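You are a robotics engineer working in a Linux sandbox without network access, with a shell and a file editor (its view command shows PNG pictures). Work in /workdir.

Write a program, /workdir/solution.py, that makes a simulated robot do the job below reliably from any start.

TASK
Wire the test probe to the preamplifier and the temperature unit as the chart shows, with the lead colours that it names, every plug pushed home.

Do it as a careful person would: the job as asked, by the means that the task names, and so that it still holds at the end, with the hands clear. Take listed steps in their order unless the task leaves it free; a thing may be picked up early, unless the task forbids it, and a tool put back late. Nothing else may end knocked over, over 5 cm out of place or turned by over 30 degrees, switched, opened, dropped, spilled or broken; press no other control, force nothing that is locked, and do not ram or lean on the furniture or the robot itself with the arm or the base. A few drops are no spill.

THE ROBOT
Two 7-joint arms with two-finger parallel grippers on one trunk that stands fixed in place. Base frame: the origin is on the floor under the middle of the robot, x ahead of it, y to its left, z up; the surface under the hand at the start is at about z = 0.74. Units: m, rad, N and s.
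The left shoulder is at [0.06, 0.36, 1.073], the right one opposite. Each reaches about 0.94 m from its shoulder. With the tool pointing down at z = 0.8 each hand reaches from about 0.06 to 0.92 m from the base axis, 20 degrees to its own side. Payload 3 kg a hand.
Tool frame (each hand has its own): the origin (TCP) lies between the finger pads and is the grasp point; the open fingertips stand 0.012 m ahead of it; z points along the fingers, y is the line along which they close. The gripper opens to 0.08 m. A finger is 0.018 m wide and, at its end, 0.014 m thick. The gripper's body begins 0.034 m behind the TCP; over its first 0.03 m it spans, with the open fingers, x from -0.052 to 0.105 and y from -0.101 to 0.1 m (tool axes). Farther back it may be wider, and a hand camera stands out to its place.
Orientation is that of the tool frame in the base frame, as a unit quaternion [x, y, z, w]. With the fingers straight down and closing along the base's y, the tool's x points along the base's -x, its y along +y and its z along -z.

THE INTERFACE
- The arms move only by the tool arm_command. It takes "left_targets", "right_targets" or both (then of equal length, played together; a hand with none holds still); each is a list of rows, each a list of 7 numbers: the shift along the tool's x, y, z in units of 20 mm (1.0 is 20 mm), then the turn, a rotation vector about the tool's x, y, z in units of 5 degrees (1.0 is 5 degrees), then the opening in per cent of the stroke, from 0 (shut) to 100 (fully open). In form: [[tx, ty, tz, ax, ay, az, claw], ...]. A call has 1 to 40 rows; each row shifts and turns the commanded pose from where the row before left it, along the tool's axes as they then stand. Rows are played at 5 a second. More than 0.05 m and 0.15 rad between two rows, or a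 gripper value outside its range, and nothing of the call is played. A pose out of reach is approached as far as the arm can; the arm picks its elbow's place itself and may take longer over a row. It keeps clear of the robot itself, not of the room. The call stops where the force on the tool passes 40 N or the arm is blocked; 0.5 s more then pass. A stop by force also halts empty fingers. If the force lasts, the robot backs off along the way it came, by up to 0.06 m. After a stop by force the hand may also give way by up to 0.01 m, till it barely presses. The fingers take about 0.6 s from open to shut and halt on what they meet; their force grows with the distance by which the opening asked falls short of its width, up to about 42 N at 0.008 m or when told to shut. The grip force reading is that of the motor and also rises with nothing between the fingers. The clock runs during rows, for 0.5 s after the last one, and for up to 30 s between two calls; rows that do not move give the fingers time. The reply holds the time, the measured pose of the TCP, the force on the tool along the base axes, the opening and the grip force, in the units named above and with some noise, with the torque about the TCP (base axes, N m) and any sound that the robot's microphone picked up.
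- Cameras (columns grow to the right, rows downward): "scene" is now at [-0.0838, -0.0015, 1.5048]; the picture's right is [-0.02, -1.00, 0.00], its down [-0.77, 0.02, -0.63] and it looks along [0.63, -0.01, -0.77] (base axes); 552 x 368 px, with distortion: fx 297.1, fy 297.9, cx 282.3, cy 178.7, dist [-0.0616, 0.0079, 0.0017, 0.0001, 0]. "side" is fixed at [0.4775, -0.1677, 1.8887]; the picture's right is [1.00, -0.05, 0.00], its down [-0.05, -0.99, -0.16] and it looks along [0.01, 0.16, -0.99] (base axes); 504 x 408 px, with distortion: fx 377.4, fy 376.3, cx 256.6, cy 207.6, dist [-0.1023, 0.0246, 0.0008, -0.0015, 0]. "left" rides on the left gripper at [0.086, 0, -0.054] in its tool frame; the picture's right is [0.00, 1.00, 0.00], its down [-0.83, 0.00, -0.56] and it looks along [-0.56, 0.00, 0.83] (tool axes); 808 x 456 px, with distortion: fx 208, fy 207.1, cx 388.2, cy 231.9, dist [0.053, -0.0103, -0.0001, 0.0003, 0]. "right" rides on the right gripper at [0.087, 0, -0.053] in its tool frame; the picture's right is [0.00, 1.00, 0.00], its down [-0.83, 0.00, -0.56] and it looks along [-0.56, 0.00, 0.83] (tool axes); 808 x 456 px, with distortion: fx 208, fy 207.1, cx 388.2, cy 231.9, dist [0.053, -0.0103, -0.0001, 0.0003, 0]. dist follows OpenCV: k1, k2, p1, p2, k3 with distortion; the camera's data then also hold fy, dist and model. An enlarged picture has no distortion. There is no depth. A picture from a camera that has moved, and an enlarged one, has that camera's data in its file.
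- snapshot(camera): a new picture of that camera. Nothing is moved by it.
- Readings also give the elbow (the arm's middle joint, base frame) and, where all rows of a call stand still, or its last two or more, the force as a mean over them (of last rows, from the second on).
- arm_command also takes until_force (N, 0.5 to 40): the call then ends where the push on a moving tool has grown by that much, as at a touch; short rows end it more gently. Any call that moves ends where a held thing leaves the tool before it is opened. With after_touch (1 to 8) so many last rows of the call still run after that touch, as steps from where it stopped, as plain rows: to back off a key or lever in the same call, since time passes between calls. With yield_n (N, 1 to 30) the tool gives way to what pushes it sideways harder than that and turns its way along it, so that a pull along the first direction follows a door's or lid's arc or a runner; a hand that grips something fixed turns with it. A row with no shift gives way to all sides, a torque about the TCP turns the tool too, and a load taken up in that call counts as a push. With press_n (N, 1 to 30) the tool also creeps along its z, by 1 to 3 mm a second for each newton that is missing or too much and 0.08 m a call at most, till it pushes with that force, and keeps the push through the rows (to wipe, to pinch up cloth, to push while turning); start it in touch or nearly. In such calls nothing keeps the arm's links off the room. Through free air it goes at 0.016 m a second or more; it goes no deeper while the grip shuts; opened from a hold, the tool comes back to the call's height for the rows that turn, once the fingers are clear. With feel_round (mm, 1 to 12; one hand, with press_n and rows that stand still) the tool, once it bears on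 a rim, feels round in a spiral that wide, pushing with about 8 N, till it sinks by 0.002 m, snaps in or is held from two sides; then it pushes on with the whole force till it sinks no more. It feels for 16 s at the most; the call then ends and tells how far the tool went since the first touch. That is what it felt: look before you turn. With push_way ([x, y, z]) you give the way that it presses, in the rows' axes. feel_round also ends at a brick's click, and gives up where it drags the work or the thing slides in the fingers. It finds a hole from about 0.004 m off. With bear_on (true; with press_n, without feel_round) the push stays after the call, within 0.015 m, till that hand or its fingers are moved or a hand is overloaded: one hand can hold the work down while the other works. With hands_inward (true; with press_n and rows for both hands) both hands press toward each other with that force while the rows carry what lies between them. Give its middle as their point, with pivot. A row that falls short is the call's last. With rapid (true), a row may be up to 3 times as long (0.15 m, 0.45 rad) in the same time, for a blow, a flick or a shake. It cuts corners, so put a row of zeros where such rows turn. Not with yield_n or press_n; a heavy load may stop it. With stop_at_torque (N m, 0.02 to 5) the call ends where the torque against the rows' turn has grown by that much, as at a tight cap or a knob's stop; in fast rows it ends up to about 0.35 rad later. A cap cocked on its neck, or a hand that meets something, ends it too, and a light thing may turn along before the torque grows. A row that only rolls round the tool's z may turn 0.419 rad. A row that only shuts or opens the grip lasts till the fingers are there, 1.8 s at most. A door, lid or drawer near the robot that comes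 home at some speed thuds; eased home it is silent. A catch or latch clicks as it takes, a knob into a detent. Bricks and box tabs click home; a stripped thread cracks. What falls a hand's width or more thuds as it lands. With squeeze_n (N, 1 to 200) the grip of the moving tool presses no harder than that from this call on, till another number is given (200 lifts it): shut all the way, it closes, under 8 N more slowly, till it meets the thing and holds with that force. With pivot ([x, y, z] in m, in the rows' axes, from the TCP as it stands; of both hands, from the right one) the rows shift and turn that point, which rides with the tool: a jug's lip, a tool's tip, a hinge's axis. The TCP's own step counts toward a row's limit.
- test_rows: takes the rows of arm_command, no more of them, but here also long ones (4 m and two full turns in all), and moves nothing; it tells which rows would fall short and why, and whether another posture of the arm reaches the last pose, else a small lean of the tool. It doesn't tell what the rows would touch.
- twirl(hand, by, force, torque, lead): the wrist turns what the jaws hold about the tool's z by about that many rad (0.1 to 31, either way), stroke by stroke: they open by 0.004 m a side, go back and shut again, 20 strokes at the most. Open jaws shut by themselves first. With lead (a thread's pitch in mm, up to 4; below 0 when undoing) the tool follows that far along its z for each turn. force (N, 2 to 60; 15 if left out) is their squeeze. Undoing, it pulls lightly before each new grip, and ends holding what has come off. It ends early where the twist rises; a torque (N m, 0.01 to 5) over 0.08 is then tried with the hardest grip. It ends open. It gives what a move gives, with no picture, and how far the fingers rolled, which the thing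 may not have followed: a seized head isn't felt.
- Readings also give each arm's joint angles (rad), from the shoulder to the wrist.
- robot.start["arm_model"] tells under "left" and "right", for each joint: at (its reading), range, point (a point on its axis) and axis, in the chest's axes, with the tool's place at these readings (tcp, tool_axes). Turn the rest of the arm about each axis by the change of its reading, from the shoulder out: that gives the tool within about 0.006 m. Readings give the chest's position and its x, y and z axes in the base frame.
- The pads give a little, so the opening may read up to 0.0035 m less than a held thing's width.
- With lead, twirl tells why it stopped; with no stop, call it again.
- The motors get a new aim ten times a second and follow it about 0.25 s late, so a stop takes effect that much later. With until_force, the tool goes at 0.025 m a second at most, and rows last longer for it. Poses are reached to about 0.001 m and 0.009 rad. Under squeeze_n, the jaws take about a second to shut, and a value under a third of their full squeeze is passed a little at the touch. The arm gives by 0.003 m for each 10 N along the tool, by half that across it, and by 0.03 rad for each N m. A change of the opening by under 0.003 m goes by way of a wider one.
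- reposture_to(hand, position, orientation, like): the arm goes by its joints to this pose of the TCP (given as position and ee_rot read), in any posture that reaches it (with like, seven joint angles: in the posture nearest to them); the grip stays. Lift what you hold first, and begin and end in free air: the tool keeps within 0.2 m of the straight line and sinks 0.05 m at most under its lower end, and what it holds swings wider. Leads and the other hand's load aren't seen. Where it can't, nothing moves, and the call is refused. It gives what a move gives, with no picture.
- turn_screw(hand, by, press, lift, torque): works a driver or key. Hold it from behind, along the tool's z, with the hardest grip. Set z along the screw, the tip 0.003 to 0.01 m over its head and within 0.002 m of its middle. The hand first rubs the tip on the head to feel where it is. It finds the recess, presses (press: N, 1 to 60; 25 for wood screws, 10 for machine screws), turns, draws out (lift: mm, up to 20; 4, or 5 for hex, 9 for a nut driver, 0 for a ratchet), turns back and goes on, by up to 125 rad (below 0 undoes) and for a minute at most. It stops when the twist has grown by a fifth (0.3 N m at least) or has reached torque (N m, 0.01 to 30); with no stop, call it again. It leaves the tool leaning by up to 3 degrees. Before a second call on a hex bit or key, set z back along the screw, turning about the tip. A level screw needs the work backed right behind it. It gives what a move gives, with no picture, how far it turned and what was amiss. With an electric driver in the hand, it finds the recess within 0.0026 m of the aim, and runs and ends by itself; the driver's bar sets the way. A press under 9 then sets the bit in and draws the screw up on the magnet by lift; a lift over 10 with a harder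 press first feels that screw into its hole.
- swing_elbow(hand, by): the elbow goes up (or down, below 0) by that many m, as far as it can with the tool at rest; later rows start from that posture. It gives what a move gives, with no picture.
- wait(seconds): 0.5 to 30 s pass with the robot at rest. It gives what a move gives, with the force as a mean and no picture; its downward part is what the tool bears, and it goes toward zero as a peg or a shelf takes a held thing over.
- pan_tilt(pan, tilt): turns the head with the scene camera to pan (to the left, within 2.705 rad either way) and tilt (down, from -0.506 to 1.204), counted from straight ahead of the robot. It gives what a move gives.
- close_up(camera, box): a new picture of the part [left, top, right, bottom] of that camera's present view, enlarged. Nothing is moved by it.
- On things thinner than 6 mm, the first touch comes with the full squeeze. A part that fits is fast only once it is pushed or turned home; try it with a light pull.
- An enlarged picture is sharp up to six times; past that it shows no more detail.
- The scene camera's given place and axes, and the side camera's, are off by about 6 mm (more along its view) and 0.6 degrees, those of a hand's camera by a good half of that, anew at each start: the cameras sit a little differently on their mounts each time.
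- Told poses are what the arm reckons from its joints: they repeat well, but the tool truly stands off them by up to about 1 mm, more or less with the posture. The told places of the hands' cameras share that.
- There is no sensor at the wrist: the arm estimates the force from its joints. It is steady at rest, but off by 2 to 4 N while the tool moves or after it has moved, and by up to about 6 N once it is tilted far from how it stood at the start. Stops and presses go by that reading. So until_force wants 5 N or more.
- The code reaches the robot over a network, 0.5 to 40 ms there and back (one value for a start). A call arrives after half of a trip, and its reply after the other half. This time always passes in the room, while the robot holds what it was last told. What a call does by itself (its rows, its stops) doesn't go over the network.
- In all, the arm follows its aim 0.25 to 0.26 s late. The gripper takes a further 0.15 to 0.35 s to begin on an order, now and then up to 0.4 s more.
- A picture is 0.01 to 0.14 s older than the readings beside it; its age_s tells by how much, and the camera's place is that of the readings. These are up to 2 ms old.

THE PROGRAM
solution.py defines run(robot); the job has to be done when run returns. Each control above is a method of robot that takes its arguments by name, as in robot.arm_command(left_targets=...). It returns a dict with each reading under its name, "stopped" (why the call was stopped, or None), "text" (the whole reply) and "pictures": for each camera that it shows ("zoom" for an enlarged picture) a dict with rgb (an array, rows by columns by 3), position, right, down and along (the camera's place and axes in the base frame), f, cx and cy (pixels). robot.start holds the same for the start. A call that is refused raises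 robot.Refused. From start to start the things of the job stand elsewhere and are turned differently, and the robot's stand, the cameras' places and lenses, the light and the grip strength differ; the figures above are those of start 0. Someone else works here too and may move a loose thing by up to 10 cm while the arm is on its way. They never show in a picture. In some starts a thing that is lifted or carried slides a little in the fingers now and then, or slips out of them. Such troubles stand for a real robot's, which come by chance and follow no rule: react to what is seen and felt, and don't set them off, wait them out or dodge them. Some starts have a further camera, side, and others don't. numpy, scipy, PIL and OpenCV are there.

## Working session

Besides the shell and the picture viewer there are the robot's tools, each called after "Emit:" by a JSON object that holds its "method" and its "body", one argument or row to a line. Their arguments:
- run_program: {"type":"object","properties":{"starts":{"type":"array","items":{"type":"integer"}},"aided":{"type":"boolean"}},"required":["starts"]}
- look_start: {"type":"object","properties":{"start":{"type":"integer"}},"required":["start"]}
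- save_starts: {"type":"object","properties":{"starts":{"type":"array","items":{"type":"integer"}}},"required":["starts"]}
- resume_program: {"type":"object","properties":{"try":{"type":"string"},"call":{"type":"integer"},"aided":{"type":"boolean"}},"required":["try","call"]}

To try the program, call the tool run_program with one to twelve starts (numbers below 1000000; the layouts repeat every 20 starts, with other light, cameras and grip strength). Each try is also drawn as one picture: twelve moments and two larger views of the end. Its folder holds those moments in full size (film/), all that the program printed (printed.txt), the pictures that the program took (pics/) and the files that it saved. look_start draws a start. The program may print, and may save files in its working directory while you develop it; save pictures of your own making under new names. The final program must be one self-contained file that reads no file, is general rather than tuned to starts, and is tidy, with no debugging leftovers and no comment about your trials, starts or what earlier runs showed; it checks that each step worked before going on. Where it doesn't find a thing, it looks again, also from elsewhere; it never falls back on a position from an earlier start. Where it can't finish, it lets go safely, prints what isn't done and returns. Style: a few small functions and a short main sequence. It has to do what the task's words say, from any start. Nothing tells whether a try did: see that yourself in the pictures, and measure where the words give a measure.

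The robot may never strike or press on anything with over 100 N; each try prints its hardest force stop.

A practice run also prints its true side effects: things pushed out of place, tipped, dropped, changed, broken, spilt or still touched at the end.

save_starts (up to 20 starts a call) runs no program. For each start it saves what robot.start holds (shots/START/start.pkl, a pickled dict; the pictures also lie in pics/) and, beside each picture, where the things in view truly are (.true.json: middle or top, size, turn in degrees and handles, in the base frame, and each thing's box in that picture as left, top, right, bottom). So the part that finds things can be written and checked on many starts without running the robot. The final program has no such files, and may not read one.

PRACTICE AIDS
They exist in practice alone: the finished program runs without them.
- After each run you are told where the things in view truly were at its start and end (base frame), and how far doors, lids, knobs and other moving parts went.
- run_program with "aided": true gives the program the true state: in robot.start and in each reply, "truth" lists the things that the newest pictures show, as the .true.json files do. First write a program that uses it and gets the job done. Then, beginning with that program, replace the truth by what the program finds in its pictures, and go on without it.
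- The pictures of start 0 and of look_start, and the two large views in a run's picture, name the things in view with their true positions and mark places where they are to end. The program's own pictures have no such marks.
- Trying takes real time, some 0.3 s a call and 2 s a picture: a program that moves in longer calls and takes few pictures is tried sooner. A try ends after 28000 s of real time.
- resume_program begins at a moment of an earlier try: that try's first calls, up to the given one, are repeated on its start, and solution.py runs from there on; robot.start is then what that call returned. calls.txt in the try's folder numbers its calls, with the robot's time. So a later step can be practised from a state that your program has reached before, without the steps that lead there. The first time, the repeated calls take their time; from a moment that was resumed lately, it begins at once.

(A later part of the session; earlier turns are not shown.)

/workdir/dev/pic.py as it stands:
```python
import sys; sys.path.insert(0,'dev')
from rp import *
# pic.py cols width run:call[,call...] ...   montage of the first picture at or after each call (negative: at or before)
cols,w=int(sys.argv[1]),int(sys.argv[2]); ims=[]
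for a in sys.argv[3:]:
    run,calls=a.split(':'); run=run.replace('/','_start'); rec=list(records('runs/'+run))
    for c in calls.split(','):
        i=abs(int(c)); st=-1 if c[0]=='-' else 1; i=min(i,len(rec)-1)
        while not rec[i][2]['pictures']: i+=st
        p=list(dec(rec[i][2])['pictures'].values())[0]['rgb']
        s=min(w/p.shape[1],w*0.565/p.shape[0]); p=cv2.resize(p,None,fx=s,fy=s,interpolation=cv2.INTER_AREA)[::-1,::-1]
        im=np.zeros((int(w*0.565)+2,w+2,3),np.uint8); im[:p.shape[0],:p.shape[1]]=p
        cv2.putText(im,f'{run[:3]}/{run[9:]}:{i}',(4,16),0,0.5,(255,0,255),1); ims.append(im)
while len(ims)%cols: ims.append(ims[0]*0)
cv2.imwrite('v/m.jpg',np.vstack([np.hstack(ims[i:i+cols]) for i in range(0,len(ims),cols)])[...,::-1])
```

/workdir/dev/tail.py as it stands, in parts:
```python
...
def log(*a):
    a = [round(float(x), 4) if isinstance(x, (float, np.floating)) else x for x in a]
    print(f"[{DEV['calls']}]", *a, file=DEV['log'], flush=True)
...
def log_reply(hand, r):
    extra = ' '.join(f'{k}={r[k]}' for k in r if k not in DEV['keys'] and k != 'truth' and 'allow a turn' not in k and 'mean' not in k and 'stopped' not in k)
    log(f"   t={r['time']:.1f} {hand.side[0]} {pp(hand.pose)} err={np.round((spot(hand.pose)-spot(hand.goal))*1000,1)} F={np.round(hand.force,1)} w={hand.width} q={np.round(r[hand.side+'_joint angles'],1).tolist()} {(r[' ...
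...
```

Emit:
{"method": "run_program", "body": {
  "starts": [4,5,6,7,8,9,10,11],
  "aided": true
}}

```text
start 4: the program ran to its end; ended at 1122 s after 658 calls; force stops 0; side effects: none; picture: runs/016_start4/film.png
truly, at the start (base frame, m): blue lead middle [0.38, 0.239, 0.743]; blue plug middle [0.504, 0.314, 0.748], turned -86.0 degrees; blue plug middle [0.514, 0.183, 0.748], turned -86.0 degrees; red lead middle [0.408, -0.072, 0.743]; red plug middle [0.535, -0.001, 0.748], turned -88.0 degrees; red plug middle [0.54, -0.133, 0.748], turned -88.0 degrees; yellow lead middle [0.391, -0.161, 0.744]; yellow plug middle [0.513, -0.081, 0.748], turned -83.0 degrees; yellow plug middle [0.527, -0.212, 0.748], turned -84.0 degrees; green lead middle [0.343, -0.339, 0.743]; green plug middle [0.483, -0.302, 0.748], turned -102.0 degrees; green plug middle [0.456, -0.431, 0.748], turned -102.0 degrees; wiring chart middle [0.844, 0.148, 0.903], turned -89.0 degrees; preamplifier middle [0.646, 0.173, 0.793], turned -95.0 degrees; test probe middle [0.655, -0.085, 0.88], turned -90.0 degrees; temperature unit middle [0.646, -0.33, 0.793], turned -95.0 degrees
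truly, at the end (base frame, m): blue lead middle [0.444, 0.043, 0.764]; blue plug middle [0.575, -0.055, 0.784], turned 88.0 degrees; blue plug middle [0.554, 0.156, 0.785], turned -95.0 degrees; red lead middle [0.439, -0.214, 0.759]; red plug middle [0.571, -0.155, 0.784], turned -92.0 degrees; red plug middle [0.559, -0.287, 0.785], turned -95.0 degrees; yellow lead middle [0.464, 0.057, 0.759]; yellow plug middle [0.573, -0.104, 0.785], turned -93.0 degrees; yellow plug middle [0.559, 0.206, 0.785], turned 83.0 degrees; green lead middle [0.44, 0.04, 0.779]; green plug middle [0.576, -0.005, 0.785], turned 87.0 degrees; green plug middle [0.549, 0.106, 0.784], turned -95.0 degrees; temperature unit middle [0.646, -0.33, 0.793], turned -95.0 degrees
wired 10 moves 2 snags

start 5: the program ran to its end; ended at 1376 s after 878 calls; force stops 2, the hardest at 40 N; side effects: coax red a on the floor; coax red b on the floor; picture: runs/016_start5/film.png
truly, at the start (base frame, m): blue lead middle [0.413, 0.264, 0.743]; blue plug middle [0.505, 0.377, 0.748], turned -66.0 degrees; blue plug middle [0.558, 0.256, 0.748], turned -66.0 degrees; red lead middle [0.378, 0.07, 0.743]; red plug middle [0.469, 0.163, 0.748], turned -80.0 degrees; red plug middle [0.538, 0.036, 0.748], turned -81.0 degrees; yellow lead middle [0.389, 0.066, 0.744]; yellow plug middle [0.533, 0.082, 0.748], turned -110.0 degrees; yellow plug middle [0.489, -0.042, 0.748], turned -111.0 degrees; green lead middle [0.391, -0.22, 0.743]; green plug middle [0.523, -0.158, 0.748], turned -92.0 degrees; green plug middle [0.519, -0.29, 0.748], turned -92.0 degrees; temperature unit middle [0.716, -0.231, 0.793], turned -104.0 degrees; test probe middle [0.68, 0.017, 0.88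], turned -88.0 degrees; preamplifier middle [0.691, 0.264, 0.793], turned -93.0 degrees
truly, at the end (base frame, m): blue lead middle [0.47, 0.152, 0.758]; blue plug middle [0.599, 0.244, 0.785], turned -93.0 degrees; blue plug middle [0.585, 0.053, 0.785], turned -95.0 degrees; red lead middle [0.189, -0.375, 0.006]; red plug middle [0.367, -0.318, 0.008], turned -95.0 degrees; red plug middle [0.238, -0.508, 0.008], turned -108.0 degrees; yellow lead middle [0.483, 0.154, 0.758]; yellow plug middle [0.602, 0.293, 0.785], turned -92.0 degrees; yellow plug middle [0.581, 0.004, 0.785], turned -95.0 degrees; green lead middle [0.466, 0.154, 0.76]; green plug middle [0.597, 0.194, 0.785], turned -93.0 degrees; green plug middle [0.589, 0.103, 0.785], turned -95.0 degrees; preamplifier middle [0.691, 0.264, 0.793], turned -93.0 degrees
Not done: these leads are not wired: red

start 6: the program ran to its end; ended at 1642 s after 1161 calls; force stops 5, the hardest at 40 N; side effects: none; picture: runs/016_start6/film.png
truly, at the start (base frame, m): blue lead middle [0.379, 0.308, 0.743]; blue plug middle [0.49, 0.402, 0.748], turned -77.0 degrees; blue plug middle [0.52, 0.274, 0.748], turned -77.0 degrees; red lead middle [0.382, 0.103, 0.743]; red plug middle [0.501, 0.187, 0.748], turned -82.0 degrees; red plug middle [0.52, 0.056, 0.748], turned -82.0 degrees; yellow lead middle [0.324, 0.01, 0.744]; yellow plug middle [0.439, 0.099, 0.748], turned -78.0 degrees; yellow plug middle [0.464, -0.029, 0.748], turned -79.0 degrees; green lead middle [0.306, -0.263, 0.743]; green plug middle [0.42, -0.174, 0.748], turned -79.0 degrees; green plug middle [0.446, -0.303, 0.748], turned -79.0 degrees; temperature unit middle [0.697, -0.225, 0.793],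 turned -109.0 degrees; test probe middle [0.651, 0.013, 0.88], turned -94.0 degrees; preamplifier middle [0.64, 0.276, 0.793], turned -89.0 degrees
truly, at the end (base frame, m): blue lead middle [0.437, 0.144, 0.759]; blue plug middle [0.55, 0.25, 0.785], turned -89.0 degrees; blue plug middle [0.568, 0.044, 0.784], turned -95.0 degrees; red lead middle [0.403, -0.121, 0.75]; red plug middle [0.561, -0.056, 0.785], turned -94.0 degrees; red plug middle [0.487, -0.212, 0.748], turned -83.0 degrees; yellow lead middle [0.441, 0.119, 0.752]; yellow plug middle [0.542, 0.283, 0.748], turned -55.0 degrees; yellow plug middle [0.565, -0.006, 0.785], turned -95.0 degrees; green lead middle [0.434, 0.139, 0.764]; green plug middle [0.55, 0.2, 0.785], turned -90.0 degrees; green plug middle [0.572, 0.094, 0.785], turned -94.0 degrees; preamplifier middle [0.64, 0.276, 0.793], turned -89.0 degrees
Not done: these leads are not wired: red

start 7: the program ran to its end; ended at 1262 s after 817 calls; force stops 2, the hardest at 40 N; side effects: none; picture: runs/016_start7/film.png
truly, at the start (base frame, m): blue lead middle [0.306, 0.261, 0.744]; blue plug middle [0.399, 0.374, 0.748], turned -66.0 degrees; blue plug middle [0.45, 0.252, 0.748], turned -64.0 degrees; red lead middle [0.391, 0.152, 0.743]; red plug middle [0.526, 0.2, 0.748], turned -100.0 degrees; red plug middle [0.512, 0.069, 0.748], turned -95.0 degrees; yellow lead middle [0.359, -0.031, 0.743]; yellow plug middle [0.495, 0.021, 0.748], turned -96.0 degrees; yellow plug middle [0.481, -0.111, 0.748], turned -96.0 degrees; green lead middle [0.37, -0.231, 0.743]; green plug middle [0.515, -0.218, 0.748], turned -112.0 degrees; green plug middle [0.466, -0.341, 0.748], turned -112.0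 degrees; temperature unit middle [0.659, -0.219, 0.793], turned -108.0 degrees; preamplifier middle [0.662, 0.265, 0.793], turned -93.0 degrees; test probe middle [0.664, 0.015, 0.88], turned -87.0 degrees; wiring chart middle [0.849, 0.29, 0.903], turned -90.0 degrees
truly, at the end (base frame, m): blue lead middle [0.456, 0.126, 0.768]; blue plug middle [0.58, 0.035, 0.785], turned 93.0 degrees; blue plug middle [0.57, 0.244, 0.784], turned -92.0 degrees; red lead middle [0.464, -0.104, 0.757]; red plug middle [0.585, -0.065, 0.784], turned -88.0 degrees; red plug middle [0.592, -0.162, 0.785], turned -108.0 degrees; yellow lead middle [0.474, 0.141, 0.757]; yellow plug middle [0.573, 0.294, 0.785], turned -91.0 degrees; yellow plug middle [0.582, -0.014, 0.784], turned -89.0 degrees; green lead middle [0.463, 0.148, 0.76]; green plug middle [0.578, 0.085, 0.785], turned -88.0 degrees; green plug middle [0.568, 0.194, 0.785], turned -92.0 degrees; preamplifier middle [0.662, 0.265, 0.793], turned -93.0 degrees
wired 12 moves 4 snags

start 8: the program ran to its end; ended at 788 s after 493 calls; force stops 0; side effects: none; picture: runs/016_start8/film.png
truly, at the start (base frame, m): blue lead middle [0.4, 0.164, 0.744]; blue plug middle [0.533, 0.2, 0.748], turned -104.0 degrees; blue plug middle [0.521, 0.072, 0.748], turned -103.0 degrees; red lead middle [0.484, 0.158, 0.743]; red plug middle [0.619, 0.208, 0.748], turned -100.0 degrees; red plug middle [0.605, 0.076, 0.748], turned -96.0 degrees; yellow lead middle [0.441, -0.039, 0.743]; yellow plug middle [0.572, 0.025, 0.748], turned -91.0 degrees; yellow plug middle [0.57, -0.107, 0.748], turned -91.0 degrees; green lead middle [0.471, -0.335, 0.743]; green plug middle [0.575, -0.232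, 0.748], turned -72.0 degrees; green plug middle [0.615, -0.357, 0.748], turned -72.0 degrees; preamplifier middle [0.754, 0.231, 0.793], turned -87.0 degrees; test probe middle [0.766, -0.03, 0.88], turned -92.0 degrees; temperature unit middle [0.813, -0.252, 0.793], turned -89.0 degrees
truly, at the end (base frame, m): blue lead middle [0.551, 0.098, 0.76]; blue plug middle [0.665, 0.202, 0.785], turned -87.0 degrees; blue plug middle [0.682, -0.002, 0.785], turned -92.0 degrees; red lead middle [0.574, -0.164, 0.758]; red plug middle [0.679, -0.102, 0.784], turned -92.0 degrees; red plug middle [0.721, -0.218, 0.785], turned -89.0 degrees; yellow lead middle [0.564, 0.096, 0.76]; yellow plug middle [0.662, 0.251, 0.785], turned -87.0 degrees; yellow plug middle [0.68, -0.052, 0.785], turned -92.0 degrees; green lead middle [0.563, 0.103, 0.762]; green plug middle [0.683, 0.048, 0.785], turned -92.0 degrees; green plug middle [0.667, 0.151, 0.785], turned -86.0 degrees
wired 8 moves 0 snags

start 9: the program ran to its end; ended at 799 s after 497 calls; force stops 0; side effects: none; picture: runs/016_start9/film.png
truly, at the start (base frame, m): blue lead middle [0.356, 0.175, 0.743]; blue plug middle [0.493, 0.222, 0.748], turned -98.0 degrees; blue plug middle [0.475, 0.091, 0.748], turned -98.0 degrees; red lead middle [0.324, -0.054, 0.744]; red plug middle [0.461, 0.022, 0.748], turned -85.0 degrees; red plug middle [0.446, -0.124, 0.748], turned -88.0 degrees; yellow lead middle [0.357, -0.168, 0.743]; yellow plug middle [0.448, -0.053, 0.748], turned -68.0 degrees; yellow plug middle [0.502, -0.175, 0.748], turned -65.0 degrees; green lead middle [0.341, -0.392, 0.743]; green plug middle [0.483, -0.361, 0.748], turned -105.0 degrees; green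 plug middle [0.45, -0.488, 0.748], turned -105.0 degrees; test probe middle [0.646, -0.115, 0.88], turned -86.0 degrees; preamplifier middle [0.636, 0.139, 0.793], turned -84.0 degrees; temperature unit middle [0.656, -0.36, 0.793], turned -93.0 degrees; wiring chart middle [0.835, 0.148, 0.903], turned -89.0 degrees
truly, at the end (base frame, m): blue lead middle [0.433, -0.008, 0.759]; blue plug middle [0.549, 0.104, 0.785], turned -84.0 degrees; blue plug middle [0.56, -0.095, 0.785], turned -86.0 degrees; red lead middle [0.44, -0.262, 0.76]; red plug middle [0.566, -0.195, 0.785], turned -86.0 degrees; red plug middle [0.567, -0.321, 0.785], turned -93.0 degrees; yellow lead middle [0.477, -0.001, 0.761]; yellow plug middle [0.562, -0.144, 0.785], turned -90.0 degrees; yellow plug middle [0.544, 0.154, 0.785], turned -83.0 degrees; green lead middle [0.445, -0.023, 0.766]; green plug middle [0.557, -0.045, 0.785], turned -86.0 degrees; green plug middle [0.554, 0.055, 0.785], turned 89.0 degrees; temperature unit middle [0.656, -0.36, 0.793], turned -93.0 degrees
wired 9 moves 1 snags

start 10: the program ran to its end; ended at 2363 s after 1460 calls; force stops 10, the hardest at 40 N; side effects: none; picture: runs/016_start10/film.png
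truly, at the start (base frame, m): blue lead middle [0.27, 0.158, 0.741]; blue plug middle [0.415, 0.154, 0.748], turned -118.0 degrees; blue plug middle [0.353, 0.038, 0.748], turned -118.0 degrees; red lead middle [0.329, -0.016, 0.743]; red plug middle [0.444, 0.073, 0.748], turned -79.0 degrees; red plug middle [0.469, -0.056, 0.748], turned -79.0 degrees; yellow lead middle [0.356, -0.155, 0.743]; yellow plug middle [0.492, -0.106, 0.748], turned -97.0 degrees; yellow plug middle [0.476, -0.237, 0.748], turned -97.0 degrees; green lead middle [0.423, -0.386, 0.743]; green plug middle [0.558, -0.333, 0.748], turned -96.0 degrees; green plug middle [0.545, -0.465, 0.748], turned -96.0 degrees; preamplifier middle [0.639, 0.166, 0.793], turned -90.0 degrees; wiring chart middle [0.848, 0.177, 0.903], turned -91.0 degrees; test probe middle [0.655, -0.085, 0.88], turned -90.0 degrees
truly, at the end (base frame, m): blue lead middle [0.469, 0.028, 0.761]; blue plug middle [0.583, -0.049, 0.785], turned -97.0 degrees; blue plug middle [0.552, 0.136, 0.785], turned -87.0 degrees; red lead middle [0.442, -0.189, 0.756]; red plug middle [0.492, -0.291, 0.749], turned -100.0 degrees; red plug middle [0.568, -0.149, 0.783], turned -94.0 degrees; yellow lead middle [0.454, 0.051, 0.763]; yellow plug middle [0.578, -0.098, 0.785], turned -96.0 degrees; yellow plug middle [0.549, 0.186, 0.784], turned 92.0 degrees; green lead middle [0.454, 0.053, 0.766]; green plug middle [0.553, 0.086, 0.784], turned 92.0 degrees; green plug middle [0.587, 0.001, 0.785], turned 84.0 degrees
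Not done: these leads are not wired: red

start 11: the program ran to its end; ended at 773 s after 471 calls; force stops 0; side effects: none; picture: runs/016_start11/film.png
truly, at the start (base frame, m): blue lead middle [0.478, 0.134, 0.744]; blue plug middle [0.549, 0.246, 0.748], turned -69.0 degrees; blue plug middle [0.638, 0.136, 0.748], turned -65.0 degrees; red lead middle [0.471, 0.122, 0.743]; red plug middle [0.599, 0.189, 0.748], turned -89.0 degrees; red plug middle [0.601, 0.057, 0.748], turned -89.0 degrees; yellow lead middle [0.508, -0.047, 0.743]; yellow plug middle [0.649, -0.01, 0.748], turned -102.0 degrees; yellow plug middle [0.62, -0.139, 0.748], turned -102.0 degrees; green lead middle [0.437, -0.239, 0.742]; green plug middle [0.572, -0.184, 0.748], turned -94.0 degrees; green plug middle [0.562, -0.314, 0.748], turned -94.0 degrees; temperature unit middle [0.822, -0.192, 0.793], turned -90.0 degrees; preamplifier middle [0.8, 0.296, 0.793], turned -80.0 degrees
truly, at the end (base frame, m): blue lead middle [0.612, 0.155, 0.76]; blue plug middle [0.697, 0.06, 0.785], turned -92.0 degrees; blue plug middle [0.715, 0.256, 0.785], turned -80.0 degrees; red lead middle [0.607, -0.131, 0.766]; red plug middle [0.694, -0.041, 0.785], turned -91.0 degrees; red plug middle [0.731, -0.156, 0.786], turned -91.0 degrees; yellow lead middle [0.592, 0.155, 0.759]; yellow plug middle [0.707, 0.305, 0.785], turned -80.0 degrees; yellow plug middle [0.696, 0.01, 0.785], turned -92.0 degrees; green lead middle [0.614, 0.211, 0.772]; green plug middle [0.724, 0.207, 0.786], turned -80.0 degrees; green plug middle [0.699, 0.109, 0.785], turned -91.0 degrees
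wired 8 moves 0 snags
```

```bash
cd /workdir; cat > dev/sq.sh <<'E'
#!/bin/bash
# sq.sh run [start]: short story of moves
for d in runs/$1_start${2:-*}; do echo "== $d $(tail -1 $d/printed.txt | cut -c1-100)"; grep -E "CHOOSE|SNAG|FELT|REDISCOVER|REPOSTURE|Error|passed|40 N|heard" $d/log.txt | grep -v "heard=[^ ]*snap" | sed -E 's/ p-?0.0 r-?0.0//g; s/0\.7480 //g; s/0\.7422 //; s/ skew 0(\.0)?//; s/ clutter 0.0 / /; s/ err=.*w=/ w=/; s/ q=\[[^]]*\]//; s/the force on the tool changed.*/force/; s/ 0\.78[0-9]+ y[-0-9.]+\)/)/; s/([0-9]\.[0-9]{3})[0-9]/\1/g' | cut -c1-${W:-130}; done
E
chmod +x dev/sq.sh; dev/sq.sh 016 5 | head -60;  dev/sq.sh 016 6 | head -70
```

```text
== runs/016_start5 Not done: these leads are not wired: red
[58] CHOOSE 0.178 right Grasp red (0.533 0.035 y8.0) (0.652 -0.179)
[126] SNAG the plug did not go in
[140] CHOOSE 0.439 left Grasp yellow (0.537 0.073 y-17.7) (0.615 0.292)
[193] CHOOSE -0.880 left CableGrasp yellow (0.496 0.075 y-40.0) None
[223] CHOOSE -2.433 left Grasp yellow (0.491 -0.005 y-43.1) (0.609 -0.011)
[274] CHOOSE 0.488 left Grasp blue (0.502 0.374 y24.0) (0.612 0.242)
[326] CHOOSE -3.021 left Grasp blue (0.521 0.165 y-22.6) (0.607 0.039)
[376] CHOOSE 0.582 right Grasp red (0.479 -0.222 y16.0) (0.652 -0.179)
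[414]    t=694.6 r (0.639 -0.175 0.793 y-24.0 p23.0 r21.3) w=0.014 stopped in row 3 (right hand): the force on the tool passed its
[415]    t=695.3 r (0.634 -0.173 0.793 y-24.1 p22.8 r21.5) w=0.014  stops so far=1, the hardest at 40 N
[416]    t=696.5 r (0.618 -0.172 0.792 y-23.1 p21.6 r21.7) w=0.014  stops so far=1, the hardest at 40 N
[418]    t=697.5 r (0.623 -0.173 0.794 y-23.2 p21.4 r21.8) w=0.014  stops so far=1, the hardest at 40 N
[419]    t=698.3 r (0.623 -0.173 0.794 y-23.3 p21.5 r21.7) w=0.014  stops so far=1, the hardest at 40 N
[420]    t=699.4 r (0.624 -0.174 0.794 y-23.3 p21.5 r21.7) w=0.014  stops so far=1, the hardest at 40 N
[421]    t=700.5 r (0.626 -0.174 0.793 y-23.3 p21.5 r21.7) w=0.014  stops so far=1, the hardest at 40 N
[422]    t=701.6 r (0.628 -0.174 0.793 y-23.3 p21.5 r21.7) w=0.014  stops so far=1, the hardest at 40 N
[423]    t=702.7 r (0.630 -0.175 0.793 y-23.7 p21.4 r21.6) w=0.014  stops so far=1, the hardest at 40 N
[424]    t=703.8 r (0.632 -0.176 0.793 y-23.7 p21.4 r21.6) w=0.014  stops so far=1, the hardest at 40 N
[425]    t=705.0 r (0.634 -0.175 0.793 y-23.7 p21.4 r21.6) w=0.014  stops so far=1, the hardest at 40 N
[426]    t=706.1 r (0.636 -0.174 0.793 y-23.5 p21.4 r21.8) w=0.014  stops so far=1, the hardest at 40 N
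[427]    t=707.2 r (0.637 -0.175 0.793 y-23.4 p21.3 r21.8) w=0.014  stops so far=1, the hardest at 40 N
[428]    t=708.3 r (0.637 -0.175 0.793 y-23.7 p21.6 r21.8) w=0.014  stops so far=1, the hardest at 40 N
[429]    t=709.4 r (0.637 -0.175 0.793 y-23.8 p21.8 r21.8) w=0.014  stops so far=1, the hardest at 40 N
[430]    t=710.5 r (0.637 -0.175 0.793 y-23.9 p21.8 r21.8) w=0.014  stops so far=1, the hardest at 40 N
[431]    t=711.6 r (0.638 -0.175 0.793 y-24.0 p22.0 r21.9) w=0.014  stops so far=1, the hardest at 40 N
[432]    t=712.8 r (0.639 -0.175 0.793 y-24.2 p22.3 r21.8) w=0.014  stops so far=1, the hardest at 40 N
[433]    t=713.9 r (0.639 -0.175 0.793 y-24.2 p22.3 r21.8) w=0.014  stops so far=1, the hardest at 40 N
[434]    t=714.8 r (0.640 -0.175 0.793 y-24.4 p22.8 r21.7) w=0.014 stopped in row 2 (right hand): the force on the tool passed its
[435]    t=715.5 r (0.635 -0.174 0.792 y-24.4 p22.7 r21.6) w=0.014  stops so far=2, the hardest at 40 N
[436]    t=716.8 r (0.618 -0.171 0.792 y-23.5 p21.0 r21.9) w=0.014  stops so far=2, the hardest at 40 N
[437]    t=720.5 r (0.618 -0.172 0.871 y-23.5 p21.1 r21.8) w=0.014  stops so far=2, the hardest at 40 N
[438]    t=726.3 r (0.500 -0.220 0.872 y0.2 p22.5 r0.1) w=0.014  stops so far=2, the hardest at 40 N
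[439]    t=731.0 r (0.469 -0.220 0.770 y0.2 p22.5 r0.2) w=0.014  stops so far=2, the hardest at 40 N
[440]    t=732.1 r (0.469 -0.220 0.759 y0.3 p22.5 r0.2) w=0.014  stops so far=2, the hardest at 40 N
[441]    t=733.2 r (0.469 -0.220 0.757 y0.2 p22.6 r0.2) w=0.014  stops so far=2, the hardest at 40 N
[442]    t=734.8 r (0.469 -0.220 0.757 y0.2 p22.6 r0.2) w=0.025  stops so far=2, the hardest at 40 N
[443]    t=736.7 r (0.460 -0.220 0.871 y0.3 p22.5 r0.2) w=0.025  stops so far=2, the hardest at 40 N
[443] SNAG the plug did not go in
[445]    t=739.8 r (0.423 -0.450 1.099 y0.1 p-0.3 r0.3) w=0.079  stops so far=2, the hardest at 40 N
[446] REPOSTURE (0.420 -0.449 1.100 y-0.1 p0.1 r0.1) [-0.2, -0.6, 0.0, 2.6, 0.0, 1.2, -0.2]
[447]    t=743.3 r (0.419 -0.450 1.100 y-0.1 p0.2 r0.1) w=0.079  stops so far=2, the hardest at 40 N
[449]    t=744.9 l (0.487 0.291 0.998 y-0.2 p-8.3 r0.1) w=0.08  stops so far=2, the hardest at 40 N
[452]    t=747.2 l (0.420 0.451 1.099 y-0.2 p-0.2 r0.2) w=0.08  stops so far=2, the hardest at 40 N
[454]    t=749.4 r (0.486 -0.247 0.999 y0.3 p-8.1 r0.0) w=0.079  stops so far=2, the hardest at 40 N
[457]    t=751.2 r (0.419 -0.450 1.100 y0.3 p0.0 r0.1) w=0.079  stops so far=2, the hardest at 40 N
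[459] CHOOSE 0.679 right Grasp green (0.519 -0.291 y-2.0) (0.606 0.089)
[461]    t=753.9 r (0.509 -0.290 1.059 y-1.7 p22.6 r-0.4) w=0.049  stops so far=2, the hardest at 40 N
[462]    t=756.2 r (0.508 -0.291 0.871 y-1.9 p22.8 r-0.1) w=0.049  stops so far=2, the hardest at 40 N
[464]    t=759.8 r (0.509 -0.290 0.799 y-1.9 p22.8 r-0.1) w=0.049  stops so far=2, the hardest at 40 N
[466]    t=761.6 r (0.509 -0.290 0.774 y-1.9 p22.8 r-0.1) w=0.023  stops so far=2, the hardest at 40 N
[467]    t=762.4 r (0.510 -0.290 0.775 y-1.4 p22.8 r-0.1) w=0.023  stops so far=2, the hardest at 40 N
[468]    t=763.9 r (0.510 -0.289 0.758 y-1.4 p22.8 r0.1) w=0.023  stops so far=2, the hardest at 40 N
[469]    t=765.2 r (0.510 -0.289 0.755 y-1.4 p22.8 r0.1) w=0.023  stops so far=2, the hardest at 40 N
[470]    t=766.5 r (0.510 -0.289 0.755 y-1.4 p22.8 r0.1) w=0.014  stops so far=2, the hardest at 40 N
[471]    t=771.7 r (0.511 -0.289 0.871 y-1.5 p23.4 r0.1) w=0.014  stops so far=2, the hardest at 40 N
[472]    t=788.1 r (0.509 -0.290 1.269 y0.1 p23.1 r-0.1) w=0.014  stops so far=2, the hardest at 40 N
[473]    t=807.6 r (0.605 0.169 1.267 y0.4 p22.8 r-0.4) w=0.014  stops so far=2, the hardest at 40 N
[474]    t=810.5 r (0.606 0.170 1.208 y0.2 p23.0 r-0.0) w=0.014  stops so far=2, the hardest at 40 N
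[475]    t=814.1 r (0.556 0.170 1.148 y0.2 p23.0 r-0.0) w=0.014  stops so far=2, the hardest at 40 N
== runs/016_start6 Not done: these leads are not wired: red
[56] CHOOSE 0.153 left Grasp red (0.498 0.186 y7.9) (0.575 -0.056)
[109] CHOOSE -2.879 right Grasp red (0.497 -0.146 y-16.6) skew 15 (0.638 -0.166)
[178] SNAG the plug did not go in
[181] REPOSTURE (0.419 -0.450 1.100 y-0.1 p-0.1 r-0.1) [-0.3, -0.6, 0.0, 2.6, 0.0, 1.2, -0.2]
[194] CHOOSE -2.544 right Grasp red (0.491 -0.188 y0.7) (0.638 -0.167)
[227]    t=343.5 r (0.622 -0.162 0.792 y-31.2 p22.1 r26.9) w=0.014 stopped in row 2 (right hand): the force on the tool passed its
[228]    t=344.2 r (0.617 -0.161 0.792 y-31.2 p22.1 r26.9) w=0.014  stops so far=1, the hardest at 40 N
[229]    t=345.3 r (0.604 -0.156 0.791 y-30.3 p20.5 r27.2) w=0.014  stops so far=1, the hardest at 40 N
[231]    t=346.3 r (0.608 -0.158 0.792 y-30.3 p20.5 r27.2) w=0.014  stops so far=1, the hardest at 40 N
[232]    t=347.0 r (0.608 -0.159 0.793 y-30.1 p20.7 r26.8) w=0.014  stops so far=1, the hardest at 40 N
[233]    t=348.1 r (0.610 -0.159 0.794 y-30.1 p20.7 r26.8) w=0.014  stops so far=1, the hardest at 40 N
[234]    t=349.2 r (0.612 -0.160 0.794 y-30.1 p20.7 r26.8) w=0.014  stops so far=1, the hardest at 40 N
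[235]    t=350.3 r (0.614 -0.161 0.794 y-30.1 p20.7 r26.8) w=0.014  stops so far=1, the hardest at 40 N
[236]    t=351.4 r (0.616 -0.161 0.794 y-30.1 p20.7 r26.8) w=0.014  stops so far=1, the hardest at 40 N
[237]    t=352.6 r (0.617 -0.161 0.793 y-30.2 p20.6 r26.8) w=0.014  stops so far=1, the hardest at 40 N
[238]    t=353.7 r (0.619 -0.162 0.793 y-30.0 p20.6 r26.8) w=0.014  stops so far=1, the hardest at 40 N
[239]    t=354.8 r (0.620 -0.162 0.793 y-30.0 p20.7 r26.8) w=0.014  stops so far=1, the hardest at 40 N
[240]    t=355.9 r (0.621 -0.162 0.793 y-30.5 p21.2 r26.8) w=0.014  stops so far=1, the hardest at 40 N
[241]    t=357.0 r (0.621 -0.162 0.793 y-30.5 p21.2 r26.8) w=0.014  stops so far=1, the hardest at 40 N
[242]    t=358.1 r (0.621 -0.162 0.793 y-30.6 p21.4 r26.8) w=0.014  stops so far=1, the hardest at 40 N
[243]    t=359.2 r (0.621 -0.162 0.793 y-30.8 p21.4 r26.9) w=0.014  stops so far=1, the hardest at 40 N
[244]    t=360.4 r (0.621 -0.162 0.793 y-30.7 p21.5 r26.8) w=0.014  stops so far=1, the hardest at 40 N
[245]    t=361.5 r (0.623 -0.163 0.793 y-30.9 p21.7 r26.8) w=0.014  stops so far=1, the hardest at 40 N
[246]    t=362.6 r (0.624 -0.163 0.793 y-30.8 p21.9 r26.6) w=0.014  stops so far=1, the hardest at 40 N
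[247]    t=363.7 r (0.624 -0.163 0.793 y-30.8 p21.9 r26.6) w=0.014  stops so far=1, the hardest at 40 N
[248]    t=364.8 r (0.627 -0.164 0.793 y-30.8 p21.7 r26.6) w=0.014  stops so far=1, the hardest at 40 N
[249]    t=365.9 r (0.627 -0.164 0.793 y-31.0 p21.8 r26.7) w=0.014  stops so far=1, the hardest at 40 N
[250]    t=367.0 r (0.627 -0.164 0.793 y-30.9 p21.8 r26.6) w=0.014  stops so far=1, the hardest at 40 N
[251]    t=367.9 r (0.628 -0.165 0.794 y-30.9 p21.8 r26.5) w=0.014 stopped in row 2 (right hand): the force on the tool passed its
[252]    t=368.6 r (0.622 -0.163 0.794 y-30.9 p21.9 r26.4) w=0.014  stops so far=2, the hardest at 40 N
[253]    t=370.1 r (0.603 -0.156 0.792 y-30.5 p21.3 r27.0) w=0.014  stops so far=2, the hardest at 40 N
[254]    t=373.9 r (0.603 -0.156 0.871 y-30.6 p21.0 r27.2) w=0.014  stops so far=2, the hardest at 40 N
[255]    t=378.3 r (0.514 -0.191 0.871 y0.0 p23.3 r-0.1) w=0.014  stops so far=2, the hardest at 40 N
[256]    t=383.0 r (0.485 -0.192 0.769 y0.0 p23.3 r0.0) w=0.014  stops so far=2, the hardest at 40 N
[257]    t=384.1 r (0.485 -0.191 0.759 y0.0 p23.3 r0.0) w=0.014  stops so far=2, the hardest at 40 N
[258]    t=385.3 r (0.485 -0.192 0.757 y0.0 p23.3 r0.0) w=0.014  stops so far=2, the hardest at 40 N
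[259]    t=386.6 r (0.485 -0.192 0.757 y0.0 p23.3 r0.0) w=0.025  stops so far=2, the hardest at 40 N
[260]    t=388.5 r (0.473 -0.192 0.870 y0.0 p23.2 r0.0) w=0.025  stops so far=2, the hardest at 40 N
[260] SNAG the plug did not go in
[262]    t=390.8 r (0.417 -0.449 1.098 y0.2 p0.5 r0.2) w=0.079  stops so far=2, the hardest at 40 N
[263] REPOSTURE (0.420 -0.450 1.100 y0.0 p-0.2 r0.2) [-0.3, -0.6, 0.0, 2.5, 0.0, 1.2, -0.3]
[264]    t=393.6 r (0.418 -0.450 1.099 y0.0 p0.2 r-0.3) w=0.079  stops so far=2, the hardest at 40 N
[266]    t=395.1 l (0.443 0.300 0.998 y0.1 p-8.3 r0.4) w=0.079  stops so far=2, the hardest at 40 N
[269]    t=396.7 l (0.419 0.451 1.098 y-0.0 p0.1 r0.1) w=0.079  stops so far=2, the hardest at 40 N
[271]    t=399.6 r (0.443 -0.240 0.999 y-0.1 p-7.6 r-0.2) w=0.079  stops so far=2, the hardest at 40 N
[274]    t=402.1 r (0.419 -0.449 1.099 y-0.2 p0.2 r-0.2) w=0.079  stops so far=2, the hardest at 40 N
[276] CHOOSE -0.540 right Grasp red (0.492 -0.192 y0.7) (0.648 -0.169)
[278]    t=405.7 r (0.483 -0.193 1.058 y0.9 p23.3 r-0.4) w=0.049  stops so far=2, the hardest at 40 N
[279]    t=408.4 r (0.484 -0.194 0.871 y0.9 p23.2 r-0.4) w=0.049  stops so far=2, the hardest at 40 N
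[281]    t=412.0 r (0.485 -0.194 0.798 y0.9 p23.2 r-0.4) w=0.049  stops so far=2, the hardest at 40 N
[283]    t=413.7 r (0.485 -0.194 0.774 y0.4 p23.2 r-0.4) w=0.023  stops so far=2, the hardest at 40 N
[284]    t=414.4 r (0.485 -0.192 0.775 y0.2 p23.2 r0.2) w=0.023  stops so far=2, the hardest at 40 N
[285]    t=415.9 r (0.485 -0.192 0.759 y0.2 p23.2 r0.1) w=0.023  stops so far=2, the hardest at 40 N
[286]    t=417.2 r (0.485 -0.192 0.756 y0.2 p23.2 r0.2) w=0.023  stops so far=2, the hardest at 40 N
[287]    t=418.8 r (0.485 -0.192 0.756 y0.2 p23.2 r0.2) w=0.014  stops so far=2, the hardest at 40 N
[288]    t=423.9 r (0.484 -0.192 0.871 y0.2 p23.2 r0.2) w=0.014  stops so far=2, the hardest at 40 N
[289]    t=429.6 r (0.578 -0.143 0.902 y-20.0 p23.5 r-0.1) w=0.014  stops so far=2, the hardest at 40 N
[291]    t=432.3 r (0.614 -0.158 0.871 y-30.9 p21.0 r26.9) w=0.014  stops so far=2, the hardest at 40 N
[292]    t=436.1 r (0.615 -0.159 0.792 y-30.9 p21.1 r26.8) w=0.014  stops so far=2, the hardest at 40 N
[294]    t=436.9 r (0.620 -0.160 0.792 y-30.8 p21.0 r26.8) w=0.014  stops so far=2, the hardest at 40 N
[295]    t=437.6 r (0.617 -0.160 0.791 y-30.9 p21.1 r26.8) w=0.014  stops so far=2, the hardest at 40 N
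[296]    t=438.7 r (0.619 -0.161 0.791 y-30.8 p21.0 r26.8) w=0.014  stops so far=2, the hardest at 40 N
[297]    t=439.8 r (0.622 -0.161 0.791 y-30.9 p21.1 r26.8) w=0.014  stops so far=2, the hardest at 40 N
[298]    t=440.9 r (0.624 -0.163 0.791 y-30.9 p21.1 r26.8) w=0.014  stops so far=2, the hardest at 40 N
[299]    t=442.1 r (0.625 -0.162 0.791 y-30.9 p21.1 r26.8) w=0.014  stops so far=2, the hardest at 40 N
[300]    t=443.2 r (0.627 -0.163 0.791 y-30.8 p21.0 r26.8) w=0.014  stops so far=2, the hardest at 40 N
[301]    t=444.3 r (0.628 -0.164 0.792 y-30.8 p21.1 r26.9) w=0.014  stops so far=2, the hardest at 40 N
[302]    t=445.4 r (0.629 -0.164 0.792 y-31.1 p21.3 r26.9) w=0.014  stops so far=2, the hardest at 40 N
[303]    t=446.5 r (0.629 -0.164 0.792 y-31.1 p21.3 r26.9) w=0.014  stops so far=2, the hardest at 40 N
```

```bash
cd /workdir && sed -i 's/|passed|40 N|heard"/|passed|heard"/' dev/sq.sh && sed -i "s/and 'stopped' not in k)/and 'stop' not in k)/" dev/tail.py && for s in 5 6 7 10; do grep -h STANCE runs/016_start$s/log.txt | awk '$NF<0.006' | head -3; done; grep -E "^\[(4(0[0-9]|1[0-5]))\] (push|SIGHT|align)" runs/016_start5/log.txt | cut -c1-150;  grep -E "^\[41[34]\]  " runs/016_start5/log.txt | cut -c1-190; python3 dev/pic.py 2 640 016/5:-402,-398 016/6:-230,-213
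```

```text
[76] STANCE (0.6283 -0.1760 0.7928 y-22.7 p21.5 r21.6) -0.001
[394] STANCE (0.6392 -0.1778 0.7928 y-23.3 p21.5 r21.6) -0.001
[123] STANCE (0.6147 -0.1622 0.7918 y-29.8 p20.7 r26.9) -0.0047
[208] STANCE (0.6244 -0.1644 0.7919 y-30.3 p20.7 r26.9) -0.0047
[290] STANCE (0.6348 -0.1661 0.7920 y-30.9 p20.7 r26.9) -0.0047
[76] STANCE (0.5758 -0.1578 0.7926 y-24.0 p22.2 r16.2) 0.0022
[483] STANCE (0.5815 -0.1605 0.7931 y-24.1 p22.2 r16.2) 0.0022
[552] STANCE (0.5848 -0.1626 0.7931 y-24.4 p22.2 r16.2) 0.0022
[154] STANCE (0.6455 -0.2573 0.7917 y-20.2 p20.7 r26.9) -0.0047
[193] STANCE (0.6449 -0.2576 0.7920 y-20.3 p20.7 r26.9) -0.0047
[273] STANCE (0.6507 -0.2641 0.7920 y-18.5 p20.7 r26.9) -0.0047
[400] push 14.9 0.0 [0. 0.] 
[401] push 12.7 -0.1 [0.5 0.1] 
[402] push 10.6 0.8 [ 1.8 -1.3] 
[403] push 8.9 2.7 [1.9 0.7] 
[404] push 7.5 4.3 [1.4 1.5] 
[405] push 6.7 9.7 [0.9 1.4] 
[406] push 6.5 11.7 [0.1 1.6] 
[407] push 6.5 13.1 [1.4 1.4] 
[408] push 6.2 16.1 [-0.4  0. ] 
[409] push 4.9 13.5 [1.6 1.5] 
[410] push 4.8 16.6 [0.5 2.3] 
[411] push 3.6 17.4 [1.5 0.3] 
[412] push 1.7 15.3 [ 3.7 -0.1] 
[413] push 1.7 17.7 [0.4 0.9] 
[413]    t=693.6 r (0.6383 -0.1747 0.7928 y-23.9 p22.6 r21.5) err=[-3.8  2.3 -1.4] F=[-17.2   4.7   1.9] w=0.0147 q=[-1.8, -1.0, 2.2, 2.1, 2.0, 0.5, -0.7]  
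[414]    t=694.6 r (0.6390 -0.1750 0.7931 y-24.0 p23.0 r21.3) err=[0. 0. 0.] F=[-0.8  1.   0.7] w=0.0147 q=[-1.8, -1.0, 2.2, 2.1, 2.0, 0.5, -0.7] stopped in row 3 (right hand): the force on 
```

View /workdir/v/m.jpg

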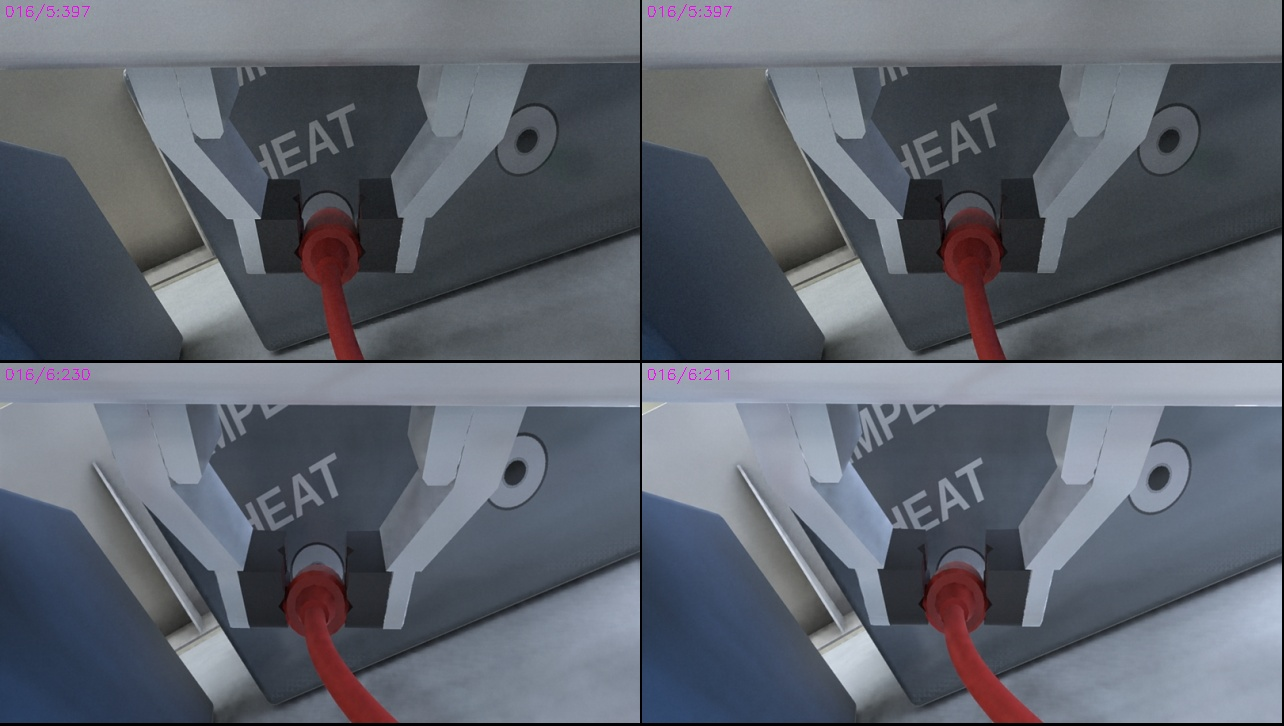

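```bash
cd /workdir && pl(){ awk -v a=$2 -v b=$3 '{n=substr($1,2)+0} n>=a&&n<=b' runs/$1/log.txt | grep -E "push|SIGHT|FELT|stopped" | sed -E 's/^\[[0-9]+\] push //; s/ +$//; s/\[ +/[/; s/ +/ /g; s/SIGHT.*true in hand/\nSIGHT/; s/.*t=.*F=(\[[^]]*\]).*stopped.*/STOP\1/' | tr '\n' ';' | cut -c1-1100; echo; echo; }; pl 016_start5 76 126; pl 016_start6 123 178; pl 016_start7 76 130;  pl 016_start7 552 600; pl 016_start10 154 192; ls runs/016_start6/film | head -20
```

```text
[79] ;SIGHT T[-0.3 0.1 0.4] y-1 tilt92;14.6 0.0 [0. 0.];12.9 -0.2 [0.8 -0.5];10.4 0.2 [0.4 -1.4];8.7 1.7 [1.2 -1.2];8.1 3.7 [1.1 -2.3];6.8 2.2 [1.9 -5.7];5.0 10.9 [-0.5 -2.1];3.4 14.7 [-0.4 -2.2];3.3 13.1 [-2. -0.2];2.6 16.2 [-0.4 -2.2];1.0 14.7 [1.3 -0.3];1.0 16.2 [1. -1.1];-0.4 18.3 [-0.2 -0.8];-1.6 15.5 [0.3 0.4];-1.7 18.4 [0.9 -1.2];-3.5 18.3 [1.5 -0.1];-3.6 19.5 [0.1 -0.6];-6.3 7.9 [0.9 0.7];[102] ;SIGHT T[-0.8 0. -0.6] y3 tilt85;15.1 0.0 [0. 0.];12.8 -0.3 [0.4 -0.3];10.9 0.6 [0.2 0.4];9.2 1.0 [0. -1.2];7.9 0.7 [-0.4 -0.6];5.6 0.6 [0. 0.];3.4 -0.3 [-0.7 0.1];1.0 -0.0 [0.3 0. ];-0.6 -0.3 [-0. 0.1];-2.4 1.7 [3.2 0.1];-3.5 2.9 [1.7 0.5];-4.9 5.2 [2.3 1.1];-5.8 10.6 [0.3 1.3];


[126] ;SIGHT T[0.8 -0.1 -0.3] y1 tilt90;14.5 0.0 [0. 0.];12.6 -0.8 [0.6 -1.1];10.7 0.3 [-0.4 -0.8];9.1 2.1 [-0. -1.4];8.0 3.3 [0.3 -3.2];6.4 5.8 [-0.5 -0.4];6.2 9.3 [-1.2 0.1];6.0 11.8 [-2.2 0.5];5.8 15.7 [-1.7 -0.1];5.4 14.7 [-1. -1.9];3.9 17.4 [1. -0.1];3.9 18.2 [0.5 -0.4];2.2 17.2 [0.5 -0.5];2.2 18.5 [1. -1.1];-0.1 16.9 [0.6 -1.1];-2.2 17.0 [-0.3 0.4];-2.2 17.1 [-0.9 1.1];-3.2 18.7 [0.9 -0.8];-4.1 18.8 [-0. -0.4];-5.1 18.2 [0.7 -0.3];[151] ;SIGHT T[-0.6 0.3 -0.4] y1 tilt87;15.0 0.0 [0. 0.];13.1 -0.5 [-0.1 -0.4];11.0 0.2 [-0.2 -0.8];9.3 0.2 [0.2 -0.3];7.3 0.3 [-0.1 0.3];5.1 1.0 [-0.5 -0.5];3.3 1.5 [-0.2 -0.6];1.6 1.7 [-0.4 0.5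];-0.2 1.8 [-1.8 -1. ];-2.0 3.9 [-0.2 -0.6];-3.0 4.9 [-0.9 0.4];-3.4 10.4 [-1.7 0.9];-3.8 13.6 [-3. 1.2];-3.8 14.7 [-2. 0.9];-4.0 17.1 [-2.1 -0.9];-5.2 18.4 [-0.2 -1.1];


[79] ;SIGHT T[-0.4 -0.1 0.6] y-1 tilt94;14.8 0.0 [0. 0.];13.3 -1.4 [-1.1 0. ];10.9 -2.6 [-1.7 1. ];9.6 1.0 [-1.3 -0.1];8.4 1.9 [3. -1.];7.1 4.7 [3.1 -1.5];6.6 8.9 [3.2 -0.4];6.5 12.3 [3.7 1.1];6.5 16.0 [3.1 1. ];STOP[-1.6 -2.5 0.7];[94] ;SIGHT T[-0.1 -0.3 0.8] y-2 tilt93;14.5 0.0 [0. 0.];12.9 -1.4 [0. 1.5];10.5 -0.2 [0.9 1.3];9.2 0.3 [1.3 1.2];7.3 0.4 [-0.3 -0.1];6.3 3.1 [0.3 3.2];5.0 4.8 [-0.8 2.7];4.5 11.7 [2.8 2.2];4.4 14.3 [2.1 2.7];4.4 16.9 [2.3 1.6];2.1 14.7 [0.7 2.3];1.9 17.5 [5.8 2.6];STOP[-3.7 -2.3 2.3];


[555] ;SIGHT T[-2.3 0.1 0.7] y-0 tilt90;15.1 0.0 [0. 0.];13.0 0.5 [0.4 -0.1];11.0 0.8 [0.2 -0.7];9.6 0.7 [-0.4 -0.3];8.4 3.2 [0.7 -3. ];7.0 4.8 [-0.4 -2.3];6.6 10.2 [-0.2 -2.2];6.1 13.0 [-1. -1.8];5.7 14.7 [-0.5 -1.9];5.1 16.4 [-0.7 -1.1];2.8 12.5 [0.9 -4.2];2.4 10.9 [1.7 -3.8];1.5 15.5 [-2.5 2.4];0.6 14.3 [-1.9 1.4] snap;


STOP[-0.6 -0.1 1.8];[163] SNAG the right arm did not arrive (stopped in row 9 (right hand): the force on the tool passed its limit at 40 N (the readings are from after the stop); the commanded pose is now the measured one);


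00_0s.png
01_56s.png
02_101s.png
03_177s.png
04_246s.png
05_387s.png
06_533s.png
07_781s.png
08_914s.png
09_1143s.png
10_1340s.png
11_1642s.png
```

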